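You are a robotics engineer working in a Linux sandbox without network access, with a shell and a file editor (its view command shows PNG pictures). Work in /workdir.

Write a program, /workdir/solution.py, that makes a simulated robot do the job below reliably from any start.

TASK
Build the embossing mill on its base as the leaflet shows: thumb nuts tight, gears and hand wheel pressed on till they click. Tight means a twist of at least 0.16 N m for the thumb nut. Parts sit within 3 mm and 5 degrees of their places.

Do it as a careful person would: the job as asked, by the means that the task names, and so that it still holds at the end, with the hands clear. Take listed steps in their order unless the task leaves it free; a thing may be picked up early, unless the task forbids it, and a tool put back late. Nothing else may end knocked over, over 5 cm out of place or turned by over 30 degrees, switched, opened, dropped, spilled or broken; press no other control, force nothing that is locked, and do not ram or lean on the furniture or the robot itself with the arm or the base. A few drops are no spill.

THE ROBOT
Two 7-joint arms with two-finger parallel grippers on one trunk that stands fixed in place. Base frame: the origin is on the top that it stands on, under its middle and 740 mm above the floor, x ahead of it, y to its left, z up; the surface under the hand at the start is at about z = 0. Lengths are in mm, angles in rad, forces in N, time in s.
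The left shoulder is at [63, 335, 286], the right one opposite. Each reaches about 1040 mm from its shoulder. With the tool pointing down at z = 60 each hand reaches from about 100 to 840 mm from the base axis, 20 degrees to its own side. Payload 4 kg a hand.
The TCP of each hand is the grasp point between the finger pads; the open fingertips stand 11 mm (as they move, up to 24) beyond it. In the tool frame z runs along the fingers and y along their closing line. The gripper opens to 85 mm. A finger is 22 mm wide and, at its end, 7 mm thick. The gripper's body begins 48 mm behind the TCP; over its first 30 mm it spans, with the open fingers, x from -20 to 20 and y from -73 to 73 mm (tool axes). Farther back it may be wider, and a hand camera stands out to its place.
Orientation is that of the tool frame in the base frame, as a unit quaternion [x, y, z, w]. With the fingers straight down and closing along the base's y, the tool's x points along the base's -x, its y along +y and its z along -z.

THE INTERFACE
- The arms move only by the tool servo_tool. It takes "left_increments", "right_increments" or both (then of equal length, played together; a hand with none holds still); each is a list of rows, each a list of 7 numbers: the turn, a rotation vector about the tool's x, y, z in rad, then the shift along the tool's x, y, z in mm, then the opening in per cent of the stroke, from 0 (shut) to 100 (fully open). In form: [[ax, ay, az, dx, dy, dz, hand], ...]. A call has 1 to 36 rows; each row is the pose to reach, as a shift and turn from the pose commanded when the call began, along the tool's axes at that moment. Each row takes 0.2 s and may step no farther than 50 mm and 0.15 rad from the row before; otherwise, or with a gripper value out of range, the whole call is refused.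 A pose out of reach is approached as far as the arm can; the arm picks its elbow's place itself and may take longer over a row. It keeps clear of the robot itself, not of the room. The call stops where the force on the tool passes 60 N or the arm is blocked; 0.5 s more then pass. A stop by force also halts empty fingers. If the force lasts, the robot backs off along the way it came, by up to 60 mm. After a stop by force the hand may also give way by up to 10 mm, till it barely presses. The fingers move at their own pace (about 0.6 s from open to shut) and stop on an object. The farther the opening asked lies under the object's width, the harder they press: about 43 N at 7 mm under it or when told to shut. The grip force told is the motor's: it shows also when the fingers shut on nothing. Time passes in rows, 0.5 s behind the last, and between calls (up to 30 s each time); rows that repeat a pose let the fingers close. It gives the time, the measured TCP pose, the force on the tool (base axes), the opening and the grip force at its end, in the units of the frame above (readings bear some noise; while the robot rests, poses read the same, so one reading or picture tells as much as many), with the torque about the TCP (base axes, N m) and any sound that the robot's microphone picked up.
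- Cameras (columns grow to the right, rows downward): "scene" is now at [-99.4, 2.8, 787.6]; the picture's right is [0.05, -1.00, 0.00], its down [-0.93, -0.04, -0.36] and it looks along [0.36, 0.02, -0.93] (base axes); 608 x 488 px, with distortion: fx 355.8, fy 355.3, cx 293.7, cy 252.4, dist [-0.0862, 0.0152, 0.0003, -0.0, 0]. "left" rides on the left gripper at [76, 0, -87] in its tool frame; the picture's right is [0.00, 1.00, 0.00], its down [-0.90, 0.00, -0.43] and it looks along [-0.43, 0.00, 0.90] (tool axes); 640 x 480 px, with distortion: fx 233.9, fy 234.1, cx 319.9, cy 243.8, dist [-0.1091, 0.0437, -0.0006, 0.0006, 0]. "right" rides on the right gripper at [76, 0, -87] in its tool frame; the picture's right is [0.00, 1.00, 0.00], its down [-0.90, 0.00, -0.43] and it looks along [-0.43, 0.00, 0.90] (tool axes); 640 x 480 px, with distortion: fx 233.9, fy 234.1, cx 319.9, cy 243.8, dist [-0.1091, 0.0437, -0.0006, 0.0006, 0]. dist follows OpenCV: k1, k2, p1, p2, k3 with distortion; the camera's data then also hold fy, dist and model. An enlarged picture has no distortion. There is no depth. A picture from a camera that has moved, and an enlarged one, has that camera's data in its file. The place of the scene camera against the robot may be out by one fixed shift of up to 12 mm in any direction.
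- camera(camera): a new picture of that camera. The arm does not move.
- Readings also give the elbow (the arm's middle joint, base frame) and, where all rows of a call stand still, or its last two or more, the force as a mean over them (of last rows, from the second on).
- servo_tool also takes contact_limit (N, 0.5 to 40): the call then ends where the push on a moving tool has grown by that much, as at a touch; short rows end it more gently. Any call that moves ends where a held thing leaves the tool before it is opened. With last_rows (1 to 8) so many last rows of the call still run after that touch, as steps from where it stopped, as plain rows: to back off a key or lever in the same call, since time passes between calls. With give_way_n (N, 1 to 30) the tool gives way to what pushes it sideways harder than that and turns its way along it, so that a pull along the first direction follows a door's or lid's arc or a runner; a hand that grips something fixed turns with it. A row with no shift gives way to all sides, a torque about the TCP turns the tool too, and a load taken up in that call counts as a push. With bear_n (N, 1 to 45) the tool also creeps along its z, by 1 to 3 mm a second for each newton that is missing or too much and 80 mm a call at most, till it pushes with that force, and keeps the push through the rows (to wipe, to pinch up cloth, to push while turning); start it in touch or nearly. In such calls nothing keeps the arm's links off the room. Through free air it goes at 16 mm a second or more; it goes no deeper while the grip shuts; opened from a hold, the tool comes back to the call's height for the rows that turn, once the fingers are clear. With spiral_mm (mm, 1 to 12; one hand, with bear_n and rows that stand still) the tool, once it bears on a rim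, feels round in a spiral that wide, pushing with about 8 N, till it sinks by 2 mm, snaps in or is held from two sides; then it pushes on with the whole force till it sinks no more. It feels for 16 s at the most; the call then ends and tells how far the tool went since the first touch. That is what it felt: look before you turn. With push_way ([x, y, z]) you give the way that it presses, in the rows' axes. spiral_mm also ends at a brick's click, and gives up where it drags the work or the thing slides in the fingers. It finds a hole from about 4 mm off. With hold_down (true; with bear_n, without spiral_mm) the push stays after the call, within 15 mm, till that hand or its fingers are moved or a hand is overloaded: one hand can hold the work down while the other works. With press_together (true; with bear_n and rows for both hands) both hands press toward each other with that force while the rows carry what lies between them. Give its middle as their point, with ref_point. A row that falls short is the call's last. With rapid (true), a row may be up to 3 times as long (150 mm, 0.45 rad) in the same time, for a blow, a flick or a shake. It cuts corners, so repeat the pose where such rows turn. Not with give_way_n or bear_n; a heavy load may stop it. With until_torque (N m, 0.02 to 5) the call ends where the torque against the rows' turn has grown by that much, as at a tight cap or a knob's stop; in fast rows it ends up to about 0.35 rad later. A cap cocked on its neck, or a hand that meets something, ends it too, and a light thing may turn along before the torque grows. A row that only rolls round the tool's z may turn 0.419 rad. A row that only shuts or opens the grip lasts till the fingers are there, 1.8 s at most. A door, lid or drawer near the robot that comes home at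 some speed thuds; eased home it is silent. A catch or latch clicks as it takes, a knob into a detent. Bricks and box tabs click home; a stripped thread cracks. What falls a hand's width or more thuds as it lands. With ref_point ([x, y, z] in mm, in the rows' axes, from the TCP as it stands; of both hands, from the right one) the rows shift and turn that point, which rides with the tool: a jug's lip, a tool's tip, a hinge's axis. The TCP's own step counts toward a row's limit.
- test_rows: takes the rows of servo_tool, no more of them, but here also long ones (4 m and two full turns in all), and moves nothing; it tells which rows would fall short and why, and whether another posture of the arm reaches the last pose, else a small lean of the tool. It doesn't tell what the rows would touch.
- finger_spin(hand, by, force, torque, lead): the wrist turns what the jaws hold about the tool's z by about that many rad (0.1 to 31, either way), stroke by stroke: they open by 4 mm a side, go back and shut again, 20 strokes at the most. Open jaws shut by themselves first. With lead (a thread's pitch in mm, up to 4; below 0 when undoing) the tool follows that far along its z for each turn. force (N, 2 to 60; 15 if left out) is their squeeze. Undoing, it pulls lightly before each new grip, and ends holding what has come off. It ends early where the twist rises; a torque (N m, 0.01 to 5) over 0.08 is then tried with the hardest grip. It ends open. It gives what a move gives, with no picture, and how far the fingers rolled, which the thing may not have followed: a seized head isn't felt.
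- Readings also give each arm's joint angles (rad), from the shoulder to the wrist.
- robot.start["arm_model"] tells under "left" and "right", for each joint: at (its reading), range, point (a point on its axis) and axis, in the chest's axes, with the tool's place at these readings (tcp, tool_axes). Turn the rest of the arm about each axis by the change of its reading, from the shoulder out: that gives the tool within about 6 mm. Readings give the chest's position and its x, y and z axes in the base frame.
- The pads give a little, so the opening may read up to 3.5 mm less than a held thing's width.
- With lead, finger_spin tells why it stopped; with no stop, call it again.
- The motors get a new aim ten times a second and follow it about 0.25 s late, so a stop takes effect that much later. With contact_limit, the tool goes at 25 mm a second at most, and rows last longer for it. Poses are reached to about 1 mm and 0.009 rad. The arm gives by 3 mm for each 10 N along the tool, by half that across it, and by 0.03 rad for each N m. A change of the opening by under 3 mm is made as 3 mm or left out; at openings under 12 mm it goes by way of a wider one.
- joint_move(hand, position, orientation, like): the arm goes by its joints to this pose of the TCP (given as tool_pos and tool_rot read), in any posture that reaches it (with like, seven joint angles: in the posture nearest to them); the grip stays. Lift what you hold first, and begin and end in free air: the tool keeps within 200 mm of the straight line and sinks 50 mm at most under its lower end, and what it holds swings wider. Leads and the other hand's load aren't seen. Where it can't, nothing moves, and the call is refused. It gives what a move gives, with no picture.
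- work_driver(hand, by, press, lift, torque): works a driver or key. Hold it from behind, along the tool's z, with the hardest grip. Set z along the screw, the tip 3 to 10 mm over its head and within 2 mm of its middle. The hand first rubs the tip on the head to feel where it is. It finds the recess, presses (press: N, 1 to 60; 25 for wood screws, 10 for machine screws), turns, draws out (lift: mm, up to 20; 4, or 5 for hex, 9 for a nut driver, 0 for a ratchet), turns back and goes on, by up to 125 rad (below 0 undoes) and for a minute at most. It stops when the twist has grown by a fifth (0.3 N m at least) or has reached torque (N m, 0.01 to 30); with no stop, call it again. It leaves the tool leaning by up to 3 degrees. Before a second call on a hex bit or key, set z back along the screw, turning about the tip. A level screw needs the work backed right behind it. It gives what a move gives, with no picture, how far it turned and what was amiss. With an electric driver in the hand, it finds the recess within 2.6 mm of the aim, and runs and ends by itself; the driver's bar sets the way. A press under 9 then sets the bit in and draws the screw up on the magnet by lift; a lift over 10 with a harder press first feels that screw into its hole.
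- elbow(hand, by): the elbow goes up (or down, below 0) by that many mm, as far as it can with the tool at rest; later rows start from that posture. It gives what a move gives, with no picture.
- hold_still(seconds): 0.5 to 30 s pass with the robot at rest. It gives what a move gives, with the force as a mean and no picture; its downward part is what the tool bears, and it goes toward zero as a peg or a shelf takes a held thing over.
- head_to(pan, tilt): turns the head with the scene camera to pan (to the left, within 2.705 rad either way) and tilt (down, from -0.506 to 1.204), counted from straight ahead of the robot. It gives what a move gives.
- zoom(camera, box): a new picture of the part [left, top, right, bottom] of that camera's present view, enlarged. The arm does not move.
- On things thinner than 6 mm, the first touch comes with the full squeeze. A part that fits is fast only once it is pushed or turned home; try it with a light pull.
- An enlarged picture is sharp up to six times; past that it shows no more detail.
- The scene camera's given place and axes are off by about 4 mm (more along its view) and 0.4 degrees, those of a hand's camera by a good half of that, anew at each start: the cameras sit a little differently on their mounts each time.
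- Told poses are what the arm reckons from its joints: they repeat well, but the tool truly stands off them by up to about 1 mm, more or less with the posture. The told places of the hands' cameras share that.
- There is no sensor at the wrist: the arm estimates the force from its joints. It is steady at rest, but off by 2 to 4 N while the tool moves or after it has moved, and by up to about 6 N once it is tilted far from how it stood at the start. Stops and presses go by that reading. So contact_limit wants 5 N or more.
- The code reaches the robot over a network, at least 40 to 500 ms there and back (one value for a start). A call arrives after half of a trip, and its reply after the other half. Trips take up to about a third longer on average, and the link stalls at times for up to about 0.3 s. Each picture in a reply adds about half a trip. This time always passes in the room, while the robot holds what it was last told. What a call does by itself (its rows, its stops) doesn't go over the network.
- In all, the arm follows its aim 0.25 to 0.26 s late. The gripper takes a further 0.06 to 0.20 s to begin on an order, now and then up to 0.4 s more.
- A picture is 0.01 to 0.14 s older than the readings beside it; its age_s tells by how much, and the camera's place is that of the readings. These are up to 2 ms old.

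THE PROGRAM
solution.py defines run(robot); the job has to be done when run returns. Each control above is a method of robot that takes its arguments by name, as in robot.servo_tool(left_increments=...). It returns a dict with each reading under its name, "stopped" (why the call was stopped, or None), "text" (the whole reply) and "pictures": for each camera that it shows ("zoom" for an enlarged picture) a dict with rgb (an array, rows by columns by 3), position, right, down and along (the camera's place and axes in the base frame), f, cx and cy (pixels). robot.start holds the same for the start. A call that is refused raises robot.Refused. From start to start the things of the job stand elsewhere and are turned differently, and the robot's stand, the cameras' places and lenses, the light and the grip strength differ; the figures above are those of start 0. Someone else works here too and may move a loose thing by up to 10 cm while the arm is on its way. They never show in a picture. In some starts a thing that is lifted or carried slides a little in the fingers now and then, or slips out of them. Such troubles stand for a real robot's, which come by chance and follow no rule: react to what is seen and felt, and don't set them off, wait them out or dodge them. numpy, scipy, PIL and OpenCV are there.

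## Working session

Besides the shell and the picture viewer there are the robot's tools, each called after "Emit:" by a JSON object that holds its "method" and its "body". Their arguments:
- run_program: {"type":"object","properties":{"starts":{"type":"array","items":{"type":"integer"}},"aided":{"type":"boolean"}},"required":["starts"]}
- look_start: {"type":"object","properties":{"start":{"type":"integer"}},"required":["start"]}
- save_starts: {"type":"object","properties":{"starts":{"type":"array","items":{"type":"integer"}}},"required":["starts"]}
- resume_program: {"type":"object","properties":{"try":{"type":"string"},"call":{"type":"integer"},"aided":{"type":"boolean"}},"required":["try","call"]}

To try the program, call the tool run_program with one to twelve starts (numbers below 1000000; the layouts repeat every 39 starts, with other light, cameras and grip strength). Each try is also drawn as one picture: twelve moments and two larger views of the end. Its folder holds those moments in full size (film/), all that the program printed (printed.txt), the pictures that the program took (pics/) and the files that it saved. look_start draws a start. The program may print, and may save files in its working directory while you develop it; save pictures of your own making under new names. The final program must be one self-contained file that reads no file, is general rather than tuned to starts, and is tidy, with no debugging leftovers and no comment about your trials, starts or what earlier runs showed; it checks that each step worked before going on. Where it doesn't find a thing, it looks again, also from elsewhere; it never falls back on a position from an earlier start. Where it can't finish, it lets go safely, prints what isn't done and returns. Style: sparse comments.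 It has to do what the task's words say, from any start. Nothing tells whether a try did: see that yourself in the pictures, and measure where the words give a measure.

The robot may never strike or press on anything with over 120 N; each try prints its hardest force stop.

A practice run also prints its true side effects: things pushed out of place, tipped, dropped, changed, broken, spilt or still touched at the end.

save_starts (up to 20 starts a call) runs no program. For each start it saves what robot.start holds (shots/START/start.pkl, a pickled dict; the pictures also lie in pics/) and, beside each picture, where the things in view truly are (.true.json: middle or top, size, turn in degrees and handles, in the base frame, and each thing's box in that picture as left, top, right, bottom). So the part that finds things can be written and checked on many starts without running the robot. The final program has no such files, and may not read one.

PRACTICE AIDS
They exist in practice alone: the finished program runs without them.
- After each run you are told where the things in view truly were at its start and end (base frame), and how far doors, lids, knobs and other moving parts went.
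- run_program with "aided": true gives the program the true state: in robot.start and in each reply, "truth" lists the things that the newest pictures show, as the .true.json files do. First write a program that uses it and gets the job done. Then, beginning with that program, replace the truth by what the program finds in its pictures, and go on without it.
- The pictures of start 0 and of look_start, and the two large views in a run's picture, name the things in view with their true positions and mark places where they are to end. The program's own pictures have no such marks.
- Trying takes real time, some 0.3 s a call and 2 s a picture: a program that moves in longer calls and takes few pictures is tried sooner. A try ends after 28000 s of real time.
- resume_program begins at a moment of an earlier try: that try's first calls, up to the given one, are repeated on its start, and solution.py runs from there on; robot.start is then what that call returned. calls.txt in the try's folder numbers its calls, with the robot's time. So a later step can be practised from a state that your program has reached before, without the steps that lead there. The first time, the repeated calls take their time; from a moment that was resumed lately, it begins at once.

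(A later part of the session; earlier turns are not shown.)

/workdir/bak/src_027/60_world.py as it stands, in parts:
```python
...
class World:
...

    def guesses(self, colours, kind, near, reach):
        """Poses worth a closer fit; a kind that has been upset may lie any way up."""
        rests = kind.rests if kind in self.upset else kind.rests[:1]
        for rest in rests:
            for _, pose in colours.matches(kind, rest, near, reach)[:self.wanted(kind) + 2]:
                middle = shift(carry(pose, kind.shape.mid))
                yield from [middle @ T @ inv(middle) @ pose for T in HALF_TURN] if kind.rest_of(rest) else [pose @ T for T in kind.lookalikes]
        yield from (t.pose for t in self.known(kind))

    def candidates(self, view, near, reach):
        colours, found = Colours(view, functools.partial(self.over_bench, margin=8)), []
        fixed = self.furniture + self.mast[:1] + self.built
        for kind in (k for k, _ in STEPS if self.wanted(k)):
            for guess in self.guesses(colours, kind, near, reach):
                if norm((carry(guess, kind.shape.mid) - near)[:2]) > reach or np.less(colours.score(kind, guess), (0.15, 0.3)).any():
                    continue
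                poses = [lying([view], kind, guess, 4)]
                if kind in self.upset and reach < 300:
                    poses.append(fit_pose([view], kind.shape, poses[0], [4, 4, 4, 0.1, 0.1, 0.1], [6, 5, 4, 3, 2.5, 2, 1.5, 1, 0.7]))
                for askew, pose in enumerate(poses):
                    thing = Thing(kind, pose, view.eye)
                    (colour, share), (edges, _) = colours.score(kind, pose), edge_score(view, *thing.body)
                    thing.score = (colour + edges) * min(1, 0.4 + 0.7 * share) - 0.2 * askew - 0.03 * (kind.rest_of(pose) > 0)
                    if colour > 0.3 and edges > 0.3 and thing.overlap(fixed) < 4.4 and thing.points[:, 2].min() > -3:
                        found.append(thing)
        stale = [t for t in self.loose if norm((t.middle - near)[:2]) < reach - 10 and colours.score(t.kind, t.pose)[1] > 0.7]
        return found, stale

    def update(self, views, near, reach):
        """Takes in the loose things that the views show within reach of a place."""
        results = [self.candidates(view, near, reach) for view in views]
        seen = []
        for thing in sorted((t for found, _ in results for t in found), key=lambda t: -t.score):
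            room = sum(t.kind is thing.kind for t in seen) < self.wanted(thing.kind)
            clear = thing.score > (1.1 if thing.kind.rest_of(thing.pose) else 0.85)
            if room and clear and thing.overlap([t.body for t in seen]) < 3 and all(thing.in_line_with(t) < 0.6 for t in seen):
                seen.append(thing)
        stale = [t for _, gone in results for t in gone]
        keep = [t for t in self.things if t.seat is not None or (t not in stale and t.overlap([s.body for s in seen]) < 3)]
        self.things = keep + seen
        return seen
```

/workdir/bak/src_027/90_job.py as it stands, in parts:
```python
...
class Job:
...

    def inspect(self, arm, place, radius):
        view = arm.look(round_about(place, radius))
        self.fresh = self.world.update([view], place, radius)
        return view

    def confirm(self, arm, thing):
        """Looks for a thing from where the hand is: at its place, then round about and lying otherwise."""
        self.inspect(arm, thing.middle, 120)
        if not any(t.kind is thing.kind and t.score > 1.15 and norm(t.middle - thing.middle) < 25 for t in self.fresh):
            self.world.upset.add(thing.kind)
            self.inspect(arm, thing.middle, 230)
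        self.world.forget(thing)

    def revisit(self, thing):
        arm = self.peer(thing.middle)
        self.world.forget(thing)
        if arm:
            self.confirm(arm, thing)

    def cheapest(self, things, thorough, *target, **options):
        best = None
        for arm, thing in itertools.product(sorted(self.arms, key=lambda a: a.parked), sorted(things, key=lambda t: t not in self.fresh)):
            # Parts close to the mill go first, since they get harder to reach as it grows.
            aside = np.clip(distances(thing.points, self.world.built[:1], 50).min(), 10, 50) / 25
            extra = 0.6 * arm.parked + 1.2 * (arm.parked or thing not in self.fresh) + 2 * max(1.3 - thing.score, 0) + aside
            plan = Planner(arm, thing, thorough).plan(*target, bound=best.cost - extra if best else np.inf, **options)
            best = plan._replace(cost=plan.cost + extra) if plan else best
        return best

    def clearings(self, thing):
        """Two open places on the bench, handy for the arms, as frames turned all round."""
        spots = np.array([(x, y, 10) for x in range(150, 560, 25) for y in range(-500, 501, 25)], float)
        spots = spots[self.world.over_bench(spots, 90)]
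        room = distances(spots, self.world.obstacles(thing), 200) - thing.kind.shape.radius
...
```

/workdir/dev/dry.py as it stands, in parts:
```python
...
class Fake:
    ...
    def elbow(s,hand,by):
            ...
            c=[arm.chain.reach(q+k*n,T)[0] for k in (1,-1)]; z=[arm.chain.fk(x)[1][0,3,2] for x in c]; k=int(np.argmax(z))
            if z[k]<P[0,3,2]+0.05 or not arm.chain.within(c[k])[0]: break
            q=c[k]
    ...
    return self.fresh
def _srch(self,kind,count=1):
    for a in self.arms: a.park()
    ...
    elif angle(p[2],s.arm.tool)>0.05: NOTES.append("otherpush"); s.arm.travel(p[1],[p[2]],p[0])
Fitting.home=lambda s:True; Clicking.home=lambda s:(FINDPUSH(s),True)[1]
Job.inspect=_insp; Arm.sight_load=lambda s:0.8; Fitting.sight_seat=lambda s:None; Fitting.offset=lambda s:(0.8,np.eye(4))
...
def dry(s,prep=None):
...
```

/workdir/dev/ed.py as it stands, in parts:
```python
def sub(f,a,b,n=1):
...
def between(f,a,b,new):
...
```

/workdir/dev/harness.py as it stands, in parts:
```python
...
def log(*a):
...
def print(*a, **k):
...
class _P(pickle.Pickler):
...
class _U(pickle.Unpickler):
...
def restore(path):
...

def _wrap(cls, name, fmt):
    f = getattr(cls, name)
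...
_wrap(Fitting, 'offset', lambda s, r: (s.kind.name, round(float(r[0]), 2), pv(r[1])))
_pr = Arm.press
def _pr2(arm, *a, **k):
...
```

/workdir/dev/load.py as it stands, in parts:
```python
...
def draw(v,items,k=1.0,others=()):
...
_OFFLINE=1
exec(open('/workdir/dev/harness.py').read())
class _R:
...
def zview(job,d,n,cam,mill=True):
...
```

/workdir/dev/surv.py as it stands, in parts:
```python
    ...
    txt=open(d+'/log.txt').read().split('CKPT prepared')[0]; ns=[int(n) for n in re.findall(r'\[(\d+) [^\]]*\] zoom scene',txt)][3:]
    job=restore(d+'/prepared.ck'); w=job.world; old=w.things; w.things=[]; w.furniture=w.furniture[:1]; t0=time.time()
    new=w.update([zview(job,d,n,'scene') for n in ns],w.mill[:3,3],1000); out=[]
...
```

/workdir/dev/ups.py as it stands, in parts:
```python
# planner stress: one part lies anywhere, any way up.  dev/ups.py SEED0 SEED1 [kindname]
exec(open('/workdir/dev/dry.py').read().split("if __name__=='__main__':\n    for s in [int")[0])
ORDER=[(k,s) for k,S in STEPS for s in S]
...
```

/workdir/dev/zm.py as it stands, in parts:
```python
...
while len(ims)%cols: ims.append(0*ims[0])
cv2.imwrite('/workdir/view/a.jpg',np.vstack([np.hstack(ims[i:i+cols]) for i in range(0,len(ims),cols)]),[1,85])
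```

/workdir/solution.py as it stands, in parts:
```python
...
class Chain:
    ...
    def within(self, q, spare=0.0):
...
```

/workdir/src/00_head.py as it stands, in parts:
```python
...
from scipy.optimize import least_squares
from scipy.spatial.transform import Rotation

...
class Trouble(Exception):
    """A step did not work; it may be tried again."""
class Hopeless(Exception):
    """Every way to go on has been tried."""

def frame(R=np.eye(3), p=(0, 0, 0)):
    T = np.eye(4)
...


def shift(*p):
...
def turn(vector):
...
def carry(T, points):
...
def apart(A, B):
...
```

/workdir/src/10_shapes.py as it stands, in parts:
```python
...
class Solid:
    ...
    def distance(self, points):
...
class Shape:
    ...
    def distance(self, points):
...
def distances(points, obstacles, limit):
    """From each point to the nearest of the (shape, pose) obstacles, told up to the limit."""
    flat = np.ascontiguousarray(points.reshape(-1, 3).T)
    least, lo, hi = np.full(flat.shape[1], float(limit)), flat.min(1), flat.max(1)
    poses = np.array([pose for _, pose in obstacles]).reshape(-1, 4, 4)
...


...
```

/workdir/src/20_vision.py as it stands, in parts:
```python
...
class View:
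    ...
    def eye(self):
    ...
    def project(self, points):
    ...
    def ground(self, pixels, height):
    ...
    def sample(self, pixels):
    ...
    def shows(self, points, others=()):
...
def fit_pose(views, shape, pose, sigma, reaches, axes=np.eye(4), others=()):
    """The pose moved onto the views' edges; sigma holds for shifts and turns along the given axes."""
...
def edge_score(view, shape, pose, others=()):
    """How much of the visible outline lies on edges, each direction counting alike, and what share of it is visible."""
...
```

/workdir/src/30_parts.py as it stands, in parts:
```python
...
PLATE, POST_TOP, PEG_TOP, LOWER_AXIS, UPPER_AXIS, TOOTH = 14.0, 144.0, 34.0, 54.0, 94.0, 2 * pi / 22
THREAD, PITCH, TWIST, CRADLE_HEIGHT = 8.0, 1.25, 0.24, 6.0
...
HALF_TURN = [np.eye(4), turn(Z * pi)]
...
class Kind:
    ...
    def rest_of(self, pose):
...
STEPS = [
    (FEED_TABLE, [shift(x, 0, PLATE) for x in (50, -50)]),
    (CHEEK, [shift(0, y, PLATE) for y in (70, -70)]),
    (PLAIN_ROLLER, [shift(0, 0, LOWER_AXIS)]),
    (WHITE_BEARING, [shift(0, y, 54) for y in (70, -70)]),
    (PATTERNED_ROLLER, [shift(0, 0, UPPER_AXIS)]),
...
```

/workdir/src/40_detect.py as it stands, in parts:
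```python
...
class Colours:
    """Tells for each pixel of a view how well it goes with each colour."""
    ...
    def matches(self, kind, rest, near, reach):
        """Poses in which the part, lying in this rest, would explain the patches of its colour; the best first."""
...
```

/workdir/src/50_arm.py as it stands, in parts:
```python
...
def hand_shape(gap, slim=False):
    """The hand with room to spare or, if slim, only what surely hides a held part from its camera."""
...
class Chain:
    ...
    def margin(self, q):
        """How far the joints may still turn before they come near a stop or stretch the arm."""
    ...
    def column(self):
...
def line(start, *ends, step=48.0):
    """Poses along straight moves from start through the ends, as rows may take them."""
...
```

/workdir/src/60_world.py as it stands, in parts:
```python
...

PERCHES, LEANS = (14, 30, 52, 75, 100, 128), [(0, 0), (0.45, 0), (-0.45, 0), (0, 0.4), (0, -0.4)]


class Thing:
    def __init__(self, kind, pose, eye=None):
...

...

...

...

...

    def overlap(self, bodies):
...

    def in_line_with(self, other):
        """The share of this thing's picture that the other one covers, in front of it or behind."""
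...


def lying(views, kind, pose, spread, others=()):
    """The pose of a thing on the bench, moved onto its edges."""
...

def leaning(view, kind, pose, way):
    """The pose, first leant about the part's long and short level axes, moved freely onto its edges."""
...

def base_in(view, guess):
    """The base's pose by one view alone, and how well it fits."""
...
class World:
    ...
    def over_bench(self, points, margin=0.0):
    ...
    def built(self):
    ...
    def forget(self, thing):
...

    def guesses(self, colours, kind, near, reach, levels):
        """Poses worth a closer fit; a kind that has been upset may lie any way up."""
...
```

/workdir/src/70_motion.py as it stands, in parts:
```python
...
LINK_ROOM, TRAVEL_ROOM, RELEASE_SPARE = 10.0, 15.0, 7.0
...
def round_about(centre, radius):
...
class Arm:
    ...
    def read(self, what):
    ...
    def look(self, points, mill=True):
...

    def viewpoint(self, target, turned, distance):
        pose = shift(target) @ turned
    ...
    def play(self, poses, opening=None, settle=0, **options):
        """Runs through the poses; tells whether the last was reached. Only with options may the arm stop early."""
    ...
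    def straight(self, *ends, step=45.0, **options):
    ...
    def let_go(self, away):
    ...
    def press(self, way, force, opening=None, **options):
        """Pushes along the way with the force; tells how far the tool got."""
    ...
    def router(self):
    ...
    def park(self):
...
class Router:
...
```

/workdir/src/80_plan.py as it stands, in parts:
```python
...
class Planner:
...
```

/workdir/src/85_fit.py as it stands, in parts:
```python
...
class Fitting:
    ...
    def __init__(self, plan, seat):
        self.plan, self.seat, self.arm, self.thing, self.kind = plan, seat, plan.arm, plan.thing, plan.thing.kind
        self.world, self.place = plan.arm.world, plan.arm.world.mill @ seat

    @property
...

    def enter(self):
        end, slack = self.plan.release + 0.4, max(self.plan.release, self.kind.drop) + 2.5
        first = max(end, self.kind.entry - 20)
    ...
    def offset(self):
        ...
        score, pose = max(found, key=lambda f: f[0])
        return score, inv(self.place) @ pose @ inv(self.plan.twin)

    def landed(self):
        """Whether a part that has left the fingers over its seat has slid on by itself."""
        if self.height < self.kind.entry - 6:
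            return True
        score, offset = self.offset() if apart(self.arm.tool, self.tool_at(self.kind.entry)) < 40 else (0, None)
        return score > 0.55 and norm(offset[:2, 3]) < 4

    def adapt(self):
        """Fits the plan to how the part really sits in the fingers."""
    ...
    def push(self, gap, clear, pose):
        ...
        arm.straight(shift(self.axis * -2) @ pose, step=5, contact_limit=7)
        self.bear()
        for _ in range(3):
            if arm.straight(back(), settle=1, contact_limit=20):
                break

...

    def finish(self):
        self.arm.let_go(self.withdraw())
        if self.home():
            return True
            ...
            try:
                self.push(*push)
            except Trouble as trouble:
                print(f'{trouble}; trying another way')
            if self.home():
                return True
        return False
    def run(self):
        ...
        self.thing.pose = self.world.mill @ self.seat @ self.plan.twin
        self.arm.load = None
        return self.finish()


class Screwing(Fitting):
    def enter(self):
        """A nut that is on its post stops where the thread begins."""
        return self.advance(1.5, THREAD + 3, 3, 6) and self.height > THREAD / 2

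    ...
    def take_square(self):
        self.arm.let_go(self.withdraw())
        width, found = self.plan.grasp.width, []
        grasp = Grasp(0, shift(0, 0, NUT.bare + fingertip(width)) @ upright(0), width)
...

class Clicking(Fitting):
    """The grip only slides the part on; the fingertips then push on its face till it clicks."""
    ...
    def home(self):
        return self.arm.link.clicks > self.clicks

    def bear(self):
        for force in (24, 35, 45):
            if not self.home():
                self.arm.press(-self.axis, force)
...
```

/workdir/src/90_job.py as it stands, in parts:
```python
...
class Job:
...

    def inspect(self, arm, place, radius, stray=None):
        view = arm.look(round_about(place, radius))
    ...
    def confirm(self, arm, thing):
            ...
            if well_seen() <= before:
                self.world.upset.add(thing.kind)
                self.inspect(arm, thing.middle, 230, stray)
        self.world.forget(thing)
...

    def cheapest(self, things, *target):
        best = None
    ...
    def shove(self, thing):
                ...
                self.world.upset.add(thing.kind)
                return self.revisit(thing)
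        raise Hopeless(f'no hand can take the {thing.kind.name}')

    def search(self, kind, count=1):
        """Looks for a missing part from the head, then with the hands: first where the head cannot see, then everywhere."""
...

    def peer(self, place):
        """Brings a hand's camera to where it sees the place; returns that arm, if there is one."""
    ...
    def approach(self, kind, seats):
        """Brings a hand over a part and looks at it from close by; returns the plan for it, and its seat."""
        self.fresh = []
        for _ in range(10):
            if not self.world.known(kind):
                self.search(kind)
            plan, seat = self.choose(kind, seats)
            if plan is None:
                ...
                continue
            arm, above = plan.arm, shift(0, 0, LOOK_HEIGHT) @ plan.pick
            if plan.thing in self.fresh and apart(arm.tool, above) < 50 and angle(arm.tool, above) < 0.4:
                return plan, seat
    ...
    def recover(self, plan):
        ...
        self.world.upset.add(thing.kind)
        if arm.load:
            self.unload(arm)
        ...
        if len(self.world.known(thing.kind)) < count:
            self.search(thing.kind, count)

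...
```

```bash
cd /workdir && cp -r src bak/src_ctx7a && cat dev/ed.py && cat dev/dry_patch.py && cat dev/feas.py | head -40 && cat > /tmp/e1.py <<'EOF'
exec(open('/workdir/dev/ed.py').read())
f='85_fit'
sub(f,'''        self.world, self.place = plan.arm.world, plan.arm.world.mill @ seat
''','''        self.world, self.place, self.felt = plan.arm.world, plan.arm.world.mill @ seat, np.inf
''')
between(f,'    def landed(self):','    def adapt(self):','''    def landed(self):
        """Whether a part that has left the fingers over its seat has slid on by itself."""
        tool, entry = self.arm.tool, self.kind.entry
        if self.height < entry - 6 and apart(tool, self.tool_at(self.height)) < 6:
            return True
        return apart(tool, self.tool_at(entry)) < 40 and self.seen_within(THREAD + 4)

''')
sub(f,'''        return score, inv(self.place) @ pose @ inv(self.plan.twin)
''','''        return score, inv(self.place) @ pose @ inv(self.plan.twin)

    def seen_within(self, height):
        score, offset = self.offset()
        return score > 0.48 and norm(offset[:2, 3]) < 3 and abs(offset[2, 3]) < height
''')
sub(f,'''        self.bear()
        for _ in range(3):
''','''        self.bear()
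        self.felt = distances(carry(arm.tool, hand_shape(gap).skin), [(self.kind.shape, self.place @ self.plan.twin)], 20).min()
        for _ in range(3):
''')
sub(f,'''        score, offset = self.offset()
        return score < 0.55 or offset[2, 3] < 3.5
''','''        """Whether the part was felt or is seen on its seat."""
        return abs(self.felt) < 2.3 or self.seen_within(2.8)

    def stays(self):
        """Whether a part that is not found to be home had better be left as it is."""
        return False
''')
sub(f,'''        self.arm.load = None
        return self.finish()
''','''        self.arm.load = None
        if self.finish():
            return True
        if self.stays():
            return False
        self.thing.seat = None
        raise Trouble(f'the {self.kind.name} is not on its seat')
''')
EOF
echo
```

```text
def sub(f,a,b,n=1):
    f='/workdir/src/'+f if '/' not in f else f
    s=open(f).read(); assert s.count(a)>=1,(f,a); assert n==0 or s.count(a)==1,('many',f,a); open(f,'w').write(s.replace(a,b))
def between(f,a,b,new):
    f='/workdir/src/'+f if '/' not in f else f
    s=open(f).read(); i=s.index(a); j=s.index(b,i+1) if b else len(s); open(f,'w').write(s[:i]+new+s[j:])
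Screwing.enter=lambda s:s.advance(7,11,3,6)
exec(open('/workdir/dev/load.py').read())
KINDS={k.name:k for k,_ in STEPS}
def fake(s):
    st=pickle.load(open(f'/workdir/shots/{s}/start.pkl','rb')); _ROBOT[0].start=st; job=Job(_ROBOT[0]); w=job.world
    d=pickle.load(open(f'/workdir/dev/worlds/{s}.pkl','rb')); w.mill=d['mill']; w.set_room(np.array([[-350,-600],[450,600.]])); w.furniture=[(LEAFLET,d['leaf'])]
    w.things=[Thing(KINDS[n],T) for n,T in d['things']]
    for k,seats in STEPS:
        while sum(t.kind is k for t in w.things)<len(seats): w.things.append(Thing(k,shift(440,-420-60*len(w.things)%3+w.mill[1,3]*.5+70*(20-len(w.things)),0)@k.rests[0])); w.things[-1].made=1
    for a in job.arms: a.parked=True
    return job
if __name__=='__main__':
  for s in map(int,sys.argv[1:]):
    job=fake(s); w=job.world; out=[]; T0=time.time(); last=None
    for kind,seats in STEPS:
        for seat in seats:
            t0=time.time(); best=None
            for arm in sorted(job.arms,key=lambda a:a is not last):
                for th in [t for t in w.loose if t.kind is kind]:
                    extra=0.5*(arm is not last)
                    p=Planner(arm,th).plan([w.mill@seat],kind.twins,kind.entry,kind.drop,(best.cost if best else np.inf)-extra,centred=kind is NUT)
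                    if p: best=p._replace(cost=p.cost+extra)
            if best is None:
                th=[t for t in w.loose if t.kind is kind][0]; out.append(f'**{kind.name}{"(made)"*hasattr(th,"made")} {th.middle[:2].round()} {time.time()-t0:.0f}s**'); th.pose=w.mill@seat
            else:
                th=best.thing; last=best.arm; T=th.pose@best.grasp.pose; tilt=np.degrees(np.arccos(-T[2,2]))
                out.append(f'{kind.name.split()[0][:4]}:{best.arm.side[0]}{best.cost:.1f}'+(f't{tilt:.0f}' if tilt>1 else '')+(f'r{best.release:.0f}' if best.release else '')+(f'({time.time()-t0:.0f}s)' if time.time()-t0>5 else ''))
                th.pose=best.seat@best.twin
            th.seat=seat
    print(s,f'{time.time()-T0:.0f}s',' '.join(out),flush=True)
```

```bash
cd /workdir && sed -i "s/^f='85_fit'/f='85_fit.py'/" /tmp/e1.py && cat >> /tmp/e1.py <<'EOF'
between(f,'''class Screwing(Fitting):''','''    def enter(self):
        """A nut''','''class Screwing(Fitting):
    tight = False

''')
sub(f,'''        self.arm.let_go(self.withdraw())
        width, found''','''        width, found''')
between(f,'''    def finish(self):
        if not self.square:''','class Clicking','''    def screw(self):
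        self.arm.press(-self.axis, 5)
        self.tight = any(self.spin(4 * pi) and self.spin(pi / 2) for _ in range(7))
        self.arm.straight(shift(self.withdraw()) @ self.arm.tool, settle=1)

    def home(self):
        return self.tight and super().home()

    def stays(self):
        return self.tight or self.seen_within(THREAD + 4)

    def finish(self):
        if self.square:
            self.screw()
        else:
            self.arm.let_go(self.withdraw())
        for _ in range(3):
            if self.home():
                return True
            if not self.stays():
                break
            with excused():
                self.take_square()
                self.screw()
        return self.home()


''')
sub(f,'''            try:
                self.push(*push)
            except Trouble as trouble:
                print(f'{trouble}; trying another way')
''','''            with excused():
                self.push(*push)
''')
sub(f,'''        return self.arm.link.clicks > self.clicks
''','''        return self.arm.link.clicks > self.clicks

    def stays(self):
        return self.felt > -4
''')
sub('00_head.py','''def frame(R=''','''@contextlib.contextmanager
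def excused():
    try:
        yield
    except Trouble as trouble:
        print(f'{trouble}; trying another way')


def frame(R=''')
sub('00_head.py','''from scipy.spatial.transform''','''from scipy.spatial import cKDTree
from scipy.spatial.transform''')

f='60_world.py'
between(f,'PERCHES, LEANS','class Thing','')
sub(f,'''    def in_line_with(self''','''    def same_as(self, other):
        return np.abs(distances(self.points[::7], [other.body], 9)).mean() < 1.5

    def in_line_with(self''')
between(f,'def leaning(','def base_in','''def leaning(views, kind, pose):
    return fit_pose(views, kind.shape, pose, [3, 3, 4, 0.1, 0.1, 0.1], [5, 4, 3, 2.5, 2, 1.5, 1, 0.7])


''')
between(f,'    def guesses(self',None,'''    def guesses(self, colours, kind, near, reach):
        """Poses worth a closer fit; a kind that has been upset may lie any way up."""
        ways = None if kind in self.upset else 1
        for rest, level in itertools.product(kind.rests[:ways], kind.levels[:ways]):
            for _, pose in colours.matches(kind, shift(0, 0, level) @ rest, near, reach)[:self.wanted(kind) + 2]:
                middle = shift(carry(pose, kind.shape.mid))
                yield from [middle @ T @ inv(middle) @ pose for T in HALF_TURN] if kind.rest_of(rest) else [pose @ T for T in kind.lookalikes]
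        for thing in self.known(kind):
            errors = np.array(kind.levels) - carry(thing.pose, kind.shape.corners)[:, 2].min()
            yield shift(0, 0, min(errors, key=abs) * (np.abs(errors).min() < 3)) @ thing.pose

    def appraise(self, colours, views, kind, pose):
        """The thing at this pose, if it is clear enough; less will do where more than one viewpoint agrees."""
        thing = Thing(kind, pose, views[0].eye)
        (colour, share), edges = colours.score(kind, pose), np.mean([edge_score(view, *thing.body)[0] for view in views])
        lowest, upended = thing.points[:, 2].min(), kind.rest_of(pose) > 0
        flat = max((rest @ T)[2, :3] @ pose[2, :3] for rest in kind.rests for T in kind.twins) > 0.9998 and lowest < kind.levels[0] + 4
        thing.score = (colour + edges) * min(1, 0.4 + 0.7 * share) - 0.12 * (not flat) - 0.03 * upended + 0.05 * min(lowest + 1, 0)
        if min(colour, edges) < 0.3 or lowest < -4 or thing.overlap(self.fixed) > 4.4:
            return None
        if len(views) > 1:
            return thing if edges > 0.47 else None
        if any(thing.same_as(t) and norm(t.eye - thing.eye) > 30 for t in self.known(kind)):
            return thing if thing.score > 0.7 else None
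        return thing if thing.score > (1.1 if upended or not flat else 0.85) and lowest < kind.levels[0] + 4 else None

    def candidates(self, colours, near, reach):
        views = [colours.view]
        for kind in (k for k, _ in STEPS if self.wanted(k)):
            for guess in self.guesses(colours, kind, near, reach):
                if norm((carry(guess, kind.shape.mid) - near)[:2]) < reach and np.greater(colours.score(kind, guess), (0.15, 0.3)).all():
                    pose = lying(views, kind, guess, 4)
                    yield self.appraise(colours, views, kind, pose)
                    if kind in self.upset and reach < 300:
                        yield self.appraise(colours, views, kind, leaning(views, kind, pose))

    def accept(self, found, stale):
        """Takes in the best of the things that were found, as far as they go together."""
        seen = []
        for thing in sorted(filter(None, found), key=lambda t: -t.score):
            room = sum(t.kind is thing.kind for t in seen) < self.wanted(thing.kind)
            if room and thing.overlap([t.body for t in seen]) < 3 and all(thing.in_line_with(t) < 0.6 for t in seen):
                seen.append(thing)
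        keep = [t for t in self.things if t.seat is not None or (t not in stale and t.overlap([s.body for s in seen]) < 3)]
        self.things = keep + seen
        return seen

    def update(self, views, near, reach):
        """Takes in the loose things that the views show within reach of a place."""
        found, stale = [], []
        for view in views:
            colours = Colours(view, functools.partial(self.over_bench, margin=8))
            found += self.candidates(colours, near, reach)
            stale += [t for t in self.loose if norm((t.middle - near)[:2]) < reach - 10 and colours.score(t.kind, t.pose)[1] > 0.7]
        return self.accept(found, stale)

    def trace(self, views, kind):
        """Takes in the things of a kind, however they lean or perch, from views that were taken side by side."""
        view, colours = views[0], Colours(views[0], self.over_bench)
        others = [t.body for t in self.loose if t.kind is not kind and t.score > 1.15] + self.fixed + view.blockers
        points, pixels = relief(views)
        coloured = cv2.dilate(colours.fits[kind.colour], np.ones((5, 5)))[pixels[:, 1], pixels[:, 0]] > 0.5
        points = points[coloured & (points[:, 2] > 5) & self.over_bench(points)]
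        points = points[distances(points, others, 4) > 3.5]
        in_view = [t for t in self.known(kind) if colours.score(kind, t.pose)[1] > 0.5]
        poses = [fit for t in in_view for fit in (lying(views, kind, t.pose, 4), leaning(views, kind, t.pose))]
        for cluster, middle in itertools.islice(clusters(points, kind.shape.radius), self.wanted(kind) + 2):
            tried = []
            for pose in wrap(kind.shape, cluster, middle - 5 * Z):
                thing = Thing(kind, pose)
                if len(tried) < 8 and thing.points[:, 2].min() > -7 and not any(map(thing.same_as, tried)) and thing.overlap(others) < 9:
                    tried.append(thing)
            poses += [leaning(views, kind, t.pose) for t in tried]
        found = [self.appraise(colours, views, kind, pose) for pose in poses]
        return self.accept([t for t in found if t and t.overlap(others) < 6], [])
''')
open('/workdir/src/45_stereo.py','w').write('''

def relief(views):
    """Points in space for the edges in the first view, at the height where the others agree with it; and their pixels."""
    first = views[0]
    rows, columns = np.nonzero(cv2.Canny(np.uint8(first.image), 14, 36))
    pixels = np.c_[columns, rows][::2 + len(rows) // 30000]
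    pixels = pixels[first.shows(first.ground(pixels, POST_TOP + 30))]
    if not len(pixels):
        return np.zeros((0, 3)), pixels
    patches = pixels[:, None] + np.array(list(itertools.product((-2, 0, 2), repeat=2)))

    def pattern(view, where):
        colours = view.sample(where)
        return colours - colours.mean(1, keepdims=True)

    top = first.eye[2]
    depths = 1 / np.linspace(1 / (top + 8), 1 / max(top - POST_TOP - 40, 120), 130)
    wanted, rays = pattern(first, patches), first.ground(patches, top - 1) - first.eye
    costs = np.array([sum(np.abs(pattern(v, v.project(first.eye + rays * d)) - wanted).mean((1, 2)) for v in views[1:]) for d in depths])
    best = costs.argmin(0)
    rival = np.where(np.abs(np.arange(len(depths))[:, None] - best) > 5, costs, np.inf).min(0)
    sure = costs.min(0) < 0.7 * rival
    return (first.eye + rays[:, 4] * depths[best, None])[sure], pixels[sure]


def clusters(points, radius):
    """Groups of points that could lie on one part of this size, and their middles; the densest first."""
    left = points = points[cKDTree(points).query_ball_point(points, 4, return_length=True) > 3]
    while len(left) >= 12:
        seed = left[cKDTree(left).query_ball_point(left, 0.7 * radius, return_length=True).argmax()]
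        left, away = left[norm(left - seed, axis=1) > radius], norm(points - seed, axis=1)
        group = points[away < 1.6 * radius]
        yield group[::len(group) // 120 + 1], points[away < radius].mean(0)


def wrap(shape, points, middle):
    """Poses, begun from every side, that bring the shape's surface onto the points; those that meet most of them first."""
    R = Rotation.random(300, random_state=0).as_matrix()
    place = np.tile(middle, (len(R), 1))
    for spread in (20, 14, 10, 8, 6, 5, 4, 3, 3, 2.5, 2, 2):
        local = (points - place[:, None]) @ R
        miss = shape.distance(local + shape.mid)
        normal = np.stack([shape.distance(local + shape.mid + 0.1 * way) - miss for way in np.eye(3)], -1) / 0.1
        J = np.concatenate([normal, np.cross(local, normal) / shape.radius], -1)
        weighed = (J / (1 + (miss[..., None] / spread) ** 2) ** 2).transpose(0, 2, 1)
        step = np.linalg.solve(weighed @ J + 0.3 * np.eye(6), weighed @ miss[..., None])[..., 0]
        place = place + (R @ step[:, :3, None])[..., 0]
        R = R @ Rotation.from_rotvec(step[:, 3:] / shape.radius).as_matrix()
    met = np.exp(-(shape.distance((points - place[:, None]) @ R + shape.mid) / 2.5) ** 2).sum(1)
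    return [frame(R[i], place[i]) @ shift(-shape.mid) for i in np.argsort(-met)]
''')
sub('10_shapes.py','''    least, lo, hi = np.full(flat.shape[1], float(limit)), flat.min(1), flat.max(1)''','''    least, lo, hi = np.full(flat.shape[1], float(limit)), flat.min(1, initial=np.inf), flat.max(1, initial=-np.inf)''')

f='70_motion.py'
sub(f,'''    def viewpoint(self''','''    def look_round(self, points):
        """Views from here and from up to three places beside."""
        start, views = self.tool, [self.look(points)]
        for k in (0, 2, 4, 1, 3, 5):
            way = line(self.tool, shift(45 * turn(Z * k * pi / 3)[:3, 0]) @ start)
            if len(views) < 4 and self.room(way, self.gap) > TRAVEL_ROOM and self.router().follow(self.q, way) is not None:
                self.play(way, settle=2)
                views.append(self.look(points))
        return views

    def viewpoint(self''')

f='90_job.py'
between(f,'    def inspect(self','    def cheapest','''    def inspect(self, arm, place, radius):
        view = arm.look(round_about(place, radius))
        self.fresh = self.world.update([view], place, radius)
        return view

    def scan(self, place, kind):
        """Brings a hand over the place and looks for parts that lie any way; returns its widest view, if it got there."""
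        self.world.upset.add(kind)
        if arm := self.peer(place):
            view, views = self.inspect(arm, place, 230), arm.look_round(round_about(place, 170))
            if len(views) > 2:
                self.fresh += self.world.trace(views, kind)
            return view

    def revisit(self, thing):
        self.world.forget(thing)
        self.scan(thing.middle, thing.kind)

    def confirm(self, arm, thing):
        """Looks for a thing from where the hand is: at its place, then round about and lying otherwise, then from farther off."""
        def others(least):
            return sum(t.score > least for t in self.world.known(thing.kind) if t is not thing)

        known, well_seen = others(0), others(1.15)
        self.inspect(arm, thing.middle, 120)
        if others(1.15) <= well_seen:
            self.world.upset.add(thing.kind)
            self.inspect(arm, thing.middle, 230)
        self.world.forget(thing)
        if others(0) <= known and not any(t.kind is thing.kind and norm(t.middle - thing.middle) < 30 for t in self.fresh):
            self.revisit(thing)

''')
between(f,'    def search(self','    def peer','''    def search(self, kind, last_seen, count=1):
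        """Looks for a missing part from the head, then with the hands: on the mill, where the head cannot see, everywhere."""
        world = self.world
        world.upset.add(kind)
        for arm in self.arms:
            arm.park()
        spots = world.spots(35, 30)
        spots = spots[distances(spots, world.furniture + world.mast + [a.chain.column() for a in self.arms] + world.built[:1], 20) > 15]
        shown = np.any([view.shows(spots) for view in self.survey()], 0)
        if len(world.known(kind)) < count:
            self.scan(carry(world.mill, 70 * Z), kind)
        near, likely = norm(spots[:, None] - spots, axis=2), np.exp(-norm(spots - last_seen, axis=1) / 200)
        for unseen in ((near[~shown] < 45).any(0) | (likely > 0.4), np.ones(len(spots), bool)):
            while unseen.any() and len(world.known(kind)) < count:
                best = np.argmax(unseen * ((near < 130) @ (unseen * likely)))
                if view := self.scan(spots[best], kind):
                    unseen &= ~(view.shows(spots) & (near[best] < 150))
                unseen &= near[best] > 60
        if not world.known(kind):
            raise Hopeless(f'no {kind.name} is to be found')

''')
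sub(f,'''        self.fresh = []
        for _ in range(10):
            if not self.world.known(kind):
                self.search(kind)
''','''        self.fresh, last_seen = [], self.world.mill[:3, 3]
        for _ in range(10):
            if not self.world.known(kind):
                self.search(kind, last_seen)
''')
sub(f,'''            arm, above = plan.arm, shift(0, 0, LOOK_HEIGHT) @ plan.pick
            if plan.thing in''','''            arm, above, last_seen = plan.arm, shift(0, 0, LOOK_HEIGHT) @ plan.pick, plan.thing.middle
            if plan.thing in''')
sub(f,"self.search(thing.kind, count)","self.search(thing.kind, thing.middle, count)")
sub(f,'''                self.world.upset.add(thing.kind)
                return self.revisit(thing)''','''                return self.revisit(thing)''')
sub(f,'''        self.world.upset.add(thing.kind)
        if arm.load:''','''        if arm.load:''')
EOF
python3 /tmp/e1.py && cat > /tmp/e2.py <<'EOF'
exec(open('/workdir/dev/ed.py').read())
h='/workdir/dev/harness.py'
sub(h,'''def _wrap(cls''','''_trace = World.trace
def _tr(self, views, kind):
    if '_OFFLINE' not in globals(): _P(open(f't{_N[0]}.ck', 'wb')).dump((self, kind, len(views)))
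    t0 = time.time(); seen = _trace(self, views, kind)
    log('trace', kind.name, len(views), [(*t.middle.round(1).tolist(), f'r{t.kind.rest_of(t.pose)}t{np.degrees(np.arccos(np.clip(t.pose[2, 2], -1, 1))):.0f}', round(float(t.score), 2)) for t in seen], f'({time.time()-t0:.0f}s)')
    return seen
World.trace = _tr

def _wrap(cls''')
sub(h,"_pr = Arm.press","_wrap(Fitting, 'push', lambda s, r, *a: ('felt', round(float(s.felt), 1)))\n_pr = Arm.press")
d='/workdir/dev/dry.py'
sub(d,"not arm.chain.within(c[k])[0]","arm.chain.margin(c[k])[0]<0")
sub(d,"def _srch(self,kind,count=1):","Arm.look_round=lambda *a:[]\ndef _srch(self,kind,last,count=1):")
sub(d,"Fitting.home=lambda s:True;","Fitting.home=lambda s:True; Fitting.seen_within=lambda s,h:True;")
EOF
python3 /tmp/e2.py && cat > dev/stv.py <<'EOF'
exec(open('/workdir/dev/load.py').read())
def sview(f):
    d=os.path.dirname(f); job=restore(d+'/prepared.ck'); W,name,place,side,ns,truth,wn=_U(open(f,'rb')).load()
    w=_U(open(f'{d}/w{wn}.ck','rb')).load()[0]; job.world=w
    for x in job.arms: x.world=w
    return job,[k for k,_ in STEPS if k.name==name][0],place,[zview(job,d,n,side) for n in ns],truth
if __name__=='__main__':
  _LOG=open('/dev/null','w'); ims=[]
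  for f in sorted(glob.glob('runs/029_start*/s?.ck'))[int(sys.argv[1]):int(sys.argv[2])]:
    job,kind,place,views,truth=sview(f); w=job.world; w.upset.add(kind); t=time.time()
    a=[x for x in w.update(views[:1],place,230) if x.kind is kind]; t1=time.time()
    b=w.trace(views[:1]+views[4:],kind)
    tr=[np.array(x['centre']) for x in truth if norm(np.array(x['centre'][:2])-place[:2])<250]
    def d(x): return f"{x.middle.round()} s{x.score:.2f} t{np.degrees(np.arccos(np.clip(x.pose[2,2],-1,1))):.0f} e{min([norm(x.middle-c) for c in tr],default=-1):.0f}"
    print(f[14:],kind.name,f'{t1-t:.0f}+{time.time()-t1:.0f}s','ORD',[d(x) for x in a],'ST',[d(x) for x in b],flush=True)
    im=draw(views[0],[x.body for x in w.known(kind)]); cv2.putText(im,f[14:]+' '+kind.name,(4,20),0,0.7,(0,0,255),2); ims.append(im)
  while len(ims)%4: ims.append(0*ims[0])
  im=np.vstack([np.hstack(ims[i:i+4]) for i in range(0,len(ims),4)]); cv2.imwrite(f'/workdir/view/{sys.argv[3]}.jpg',cv2.resize(im,None,fx=.6,fy=.6,interpolation=cv2.INTER_AREA))
EOF
export OMP_NUM_THREADS=1; (python3 dev/stv.py 0 18 a > /tmp/a.txt 2>&1 &  python3 dev/stv.py 18 40 b > /tmp/b.txt 2>&1; wait); cat /tmp/a.txt /tmp/b.txt | sed "s/['\"]//g; s/  */ /g" | cut -c1-260
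```

```text
12/s0.ck blue gear 4+7s ORD [] ST [[181. 189. 13.] s1.49 t13 e-1]
12/s1.ck thumb nut 7+5s ORD [] ST [[371. 167. 23.] s1.50 t4 e2]
12/s2.ck pressure pad 6+6s ORD [] ST [[377. 231. 44.] s1.62 t177 e1]
12/s4.ck black bearing 8+9s ORD [[134. 227. 9.] s1.50 t0 e2, [257. 264. 9.] s1.47 t180 e2] ST [[134. 227. 8.] s1.49 t0 e1, [257. 264. 8.] s1.44 t180 e2]
12/s5.ck side cheek 7+5s ORD [[ 377. -158. 20.] s1.27 t180 e18] ST [[ 380. -157. 38.] s1.61 t0 e1]
12/s6.ck patterned roller 5+6s ORD [[287. -40. 22.] s1.24 t0 e11] ST [[286. -40. 16.] s1.26 t5 e11]
20/s1.ck plain roller 6+7s ORD [] ST [[297. 15. 29.] s0.77 t12 e30]
20/s4.ck thumb nut 7+9s ORD [[ 238. -146. 9.] s1.65 t0 e1, [508. -59. 9.] s1.38 t0 e3] ST [[ 238. -146. 9.] s1.62 t0 e1, [507. -58. 11.] s1.40 t49 e1]
20/s6.ck yellow gear 4+5s ORD [[ 337. -179. 6.] s1.43 t0 e-1] ST [[ 340. -180. 19.] s1.44 t3 e-1]
27/s2.ck patterned roller 3+5s ORD [[ 357. -147. 22.] s0.98 t0 e6] ST [[ 357. -145. 18.] s1.11 t102 e5]
27/s3.ck top bridge 2+7s ORD [[257. 151. 22.] s1.45 t9 e2] ST [[257. 151. 22.] s1.44 t9 e2]
27/s5.ck hand wheel 3+6s ORD [[ 221. -229. 12.] s1.12 t151 e-1] ST [[ 220. -229. 15.] s1.33 t146 e-1]
28/s0.ck feed table 9+6s ORD [] ST []
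28/s1.ck white bearing 8+9s ORD [[340. -72. 20.] s1.63 t0 e1] ST [[340. -72. 20.] s1.63 t0 e1]
28/s3.ck top bridge 3+6s ORD [] ST [[ 217. -189. 35.] s1.47 t0 e1]
29/s0.ck plain roller 4+3s ORD [] ST []
29/s1.ck white bearing 4+5s ORD [] ST [[295. 120. 34.] s1.47 t176 e-1]
29/s4.ck patterned roller 2+9s ORD [] ST [[ 1. 165. 13.] s0.75 t61 e-1]
29/s5.ck yellow gear 4+6s ORD [] ST [[414. -72. 18.] s1.34 t38 e-1]
29/s6.ck top bridge 2+6s ORD [[ 318. -376. 26.] s1.48 t12 e-1] ST [[ 318. -376. 26.] s1.46 t13 e-1]
3/s0.ck black bearing 5+5s ORD [[ 264. -216. 42.] s1.32 t90 e35, [ 244. -245. 43.] s1.14 t90 e25] ST []
3/s1.ck white bearing 7+8s ORD [] ST [[351. 29. 90.] s1.32 t1 e2]
3/s2.ck plain roller 6+9s ORD [] ST []
3/s6.ck patterned roller 4+4s ORD [[251. 303. 22.] s1.12 t0 e7] ST []
31/s0.ck black bearing 7+8s ORD [] ST [[ 364. -213. 17.] s1.05 t11 e1]
31/s1.ck yellow gear 5+3s ORD [] ST []
31/s2.ck patterned roller 5+4s ORD [[232. 104. 16.] s1.13 t0 e6] ST [[233. 120. 14.] s0.99 t125 e11]
31/s4.ck thumb nut 6+9s ORD [[434. 79. 9.] s1.65 t180 e1, [ 277. -201. 9.] s1.64 t0 e1] ST [[433. 79. 9.] s1.63 t180 e1, [ 277. -201. 9.] s1.45 t0 e1]
31/s5.ck blue gear 5+7s ORD [[ 345. -258. 8.] s1.42 t7 e-1] ST [[ 347. -249. 26.] s1.63 t11 e-1]
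31/s6.ck pressure pad 4+5s ORD [[411. 116. 3.] s1.81 t0 e-1] ST [[411. 116. 4.] s1.75 t179 e-1]
32/s1.ck black bearing 7+8s ORD [] ST [[293. 17. 24.] s1.18 t1 e1]
32/s3.ck blue gear 4+4s ORD [] ST [[134. 45. 12.] s1.27 t18 e-1]
32/s4.ck patterned roller 5+5s ORD [[82. 7. 15.] s1.51 t0 e10] ST [[82. 7. 17.] s1.37 t0 e10]
32/s5.ck pressure pad 5+7s ORD [[ 35. 109. 4.] s1.81 t0 e2] ST [[ 35. 109. 4.] s1.61 t0 e2, [141. 109. 43.] s1.49 t4 e2]
8/s1.ck white bearing 7+9s ORD [[427. 113. 20.] s0.86 t0 e142] ST []
```

```bash
cd /workdir && cat > /tmp/t2.py <<'EOF'
__name__='x'
exec(open('/workdir/dev/stv.py').read())
_LOG=open('/dev/null','w'); ims=[]
_ap=World.appraise; C=[]
def ap(self,colours,views,kind,pose):
    r=_ap(self,colours,views,kind,pose)
    if len(views)>1:
        t=Thing(kind,pose); C.append((np.mean([edge_score(v,*t.body)[0] for v in views]),*colours.score(kind,pose),t.points[:,2].min(),t.overlap(self.fixed),t.overlap([x.body for x in self.loose if x.kind is not kind and x.score>1.15]),t))
    return r
World.appraise=ap
for f in sys.argv[1:]:
    job,kind,place,views,truth=sview(f'runs/029_start{f}.ck'); w=job.world; w.upset.add(kind); C.clear()
    w.update(views[:1],place,230); b=w.trace(views[:1]+views[4:],kind)
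    tr=[np.array(x['centre']) for x in truth if norm(np.array(x['centre'][:2])-place[:2])<250]
    C.sort(key=lambda c:-c[0]-.5*c[1]); print(f,kind.name,tr)
    for c in C[:4]: print('    ',np.array(c[:6],float),c[6].middle)
    ims.append(draw(views[0],[c[6].body for c in C[:1]]))
while len(ims)%3: ims.append(0*ims[0])
cv2.imwrite('/workdir/view/a.jpg',np.vstack([np.hstack(ims[i:i+3]) for i in range(0,len(ims),3)]))
EOF
OMP_NUM_THREADS=1 python3 /tmp/t2.py 3/s0 3/s6 3/s2 28/s0 8/s1 20/s1
```

```text
3/s0 black bearing [array([ 249., -238.,   19.])]
     [ 0.41  0.69  1.   -0.29 -1.   -1.  ] [ 264.22 -215.46   41.83]
     [ 0.4   0.67  1.    2.57 -1.   -1.  ] [ 264.85 -214.3    44.89]
     [ 0.36  0.62  1.   -0.78 -1.   -1.  ] [ 244.88 -243.94   41.66]
     [ 0.36  0.61  1.    0.77 -1.   -1.  ] [ 244.3  -244.88   42.87]
3/s6 patterned roller [array([252., 307.,  16.])]
     [ 0.52  0.71  1.   -6.61 -1.   -1.  ] [251.23 304.55  10.1 ]
     [ 0.48  0.68  1.   -7.36 -1.   -1.  ] [253.85 316.25  10.04]
     [ 0.43  0.67  1.   -6.65 -1.   -1.  ] [252.41 303.99  12.65]
     [ 0.43  0.66  1.    0.06 -1.   -1.  ] [251.44 303.09  17.74]
3/s2 plain roller [array([ 274., -142.,   22.])]
     [ 0.23  0.42  0.77 80.5  -1.   -1.  ] [344.94  -8.22  97.01]
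     [ 0.23  0.4   1.   66.72 -1.   -1.  ] [348.01  -7.83  93.82]
     [ 0.24  0.32  0.99 61.18  2.23 -1.  ] [346.86  -7.86  89.29]
     [ 0.24  0.31  0.98 72.63  1.14 -1.  ] [343.22  -7.55  91.82]
28/s0 feed table [array([388.,  55.,  30.])]
     [ 0.33  0.38  1.   30.22 -1.   -1.  ] [364.48  55.58  54.95]
     [ 0.33  0.27  1.    2.66  6.98 -1.  ] [371.71  52.92  42.5 ]
     [ 0.29  0.33  1.   17.74 -1.   -1.  ] [368.1   57.12  52.74]
     [ 0.33  0.26  1.    4.38  6.92 -1.  ] [372.11  54.38  43.33]
8/s1 white bearing [array([301.,  58.,  56.])]
     [ 0.33  0.44  1.   -0.86  2.95 -1.  ] [418.85 137.74  19.11]
     [ 0.29  0.5   1.    0.01  1.99 -1.  ] [427.61 112.91  20.02]
     [ 0.34  0.39  1.   -7.48  2.93 -1.  ] [419.73 132.09  15.4 ]
     [ 0.29  0.48  1.   -8.23  2.96 -1.  ] [428.66 113.41  14.15]
20/s1 plain roller [array([296., -15.,  24.])]
     [ 0.63  0.34  0.91 -2.97  1.19 -1.  ] [297.39  14.25  28.64]
     [ 0.63  0.34  0.91 -2.72  1.08 -1.  ] [297.29  14.31  28.44]
     [ 0.62  0.33  0.91 -2.89  1.22 -1.  ] [297.45  14.29  28.51]
     [ 0.62  0.33  0.91 -2.29  1.03 -1.  ] [297.41  14.58  28.66]
```

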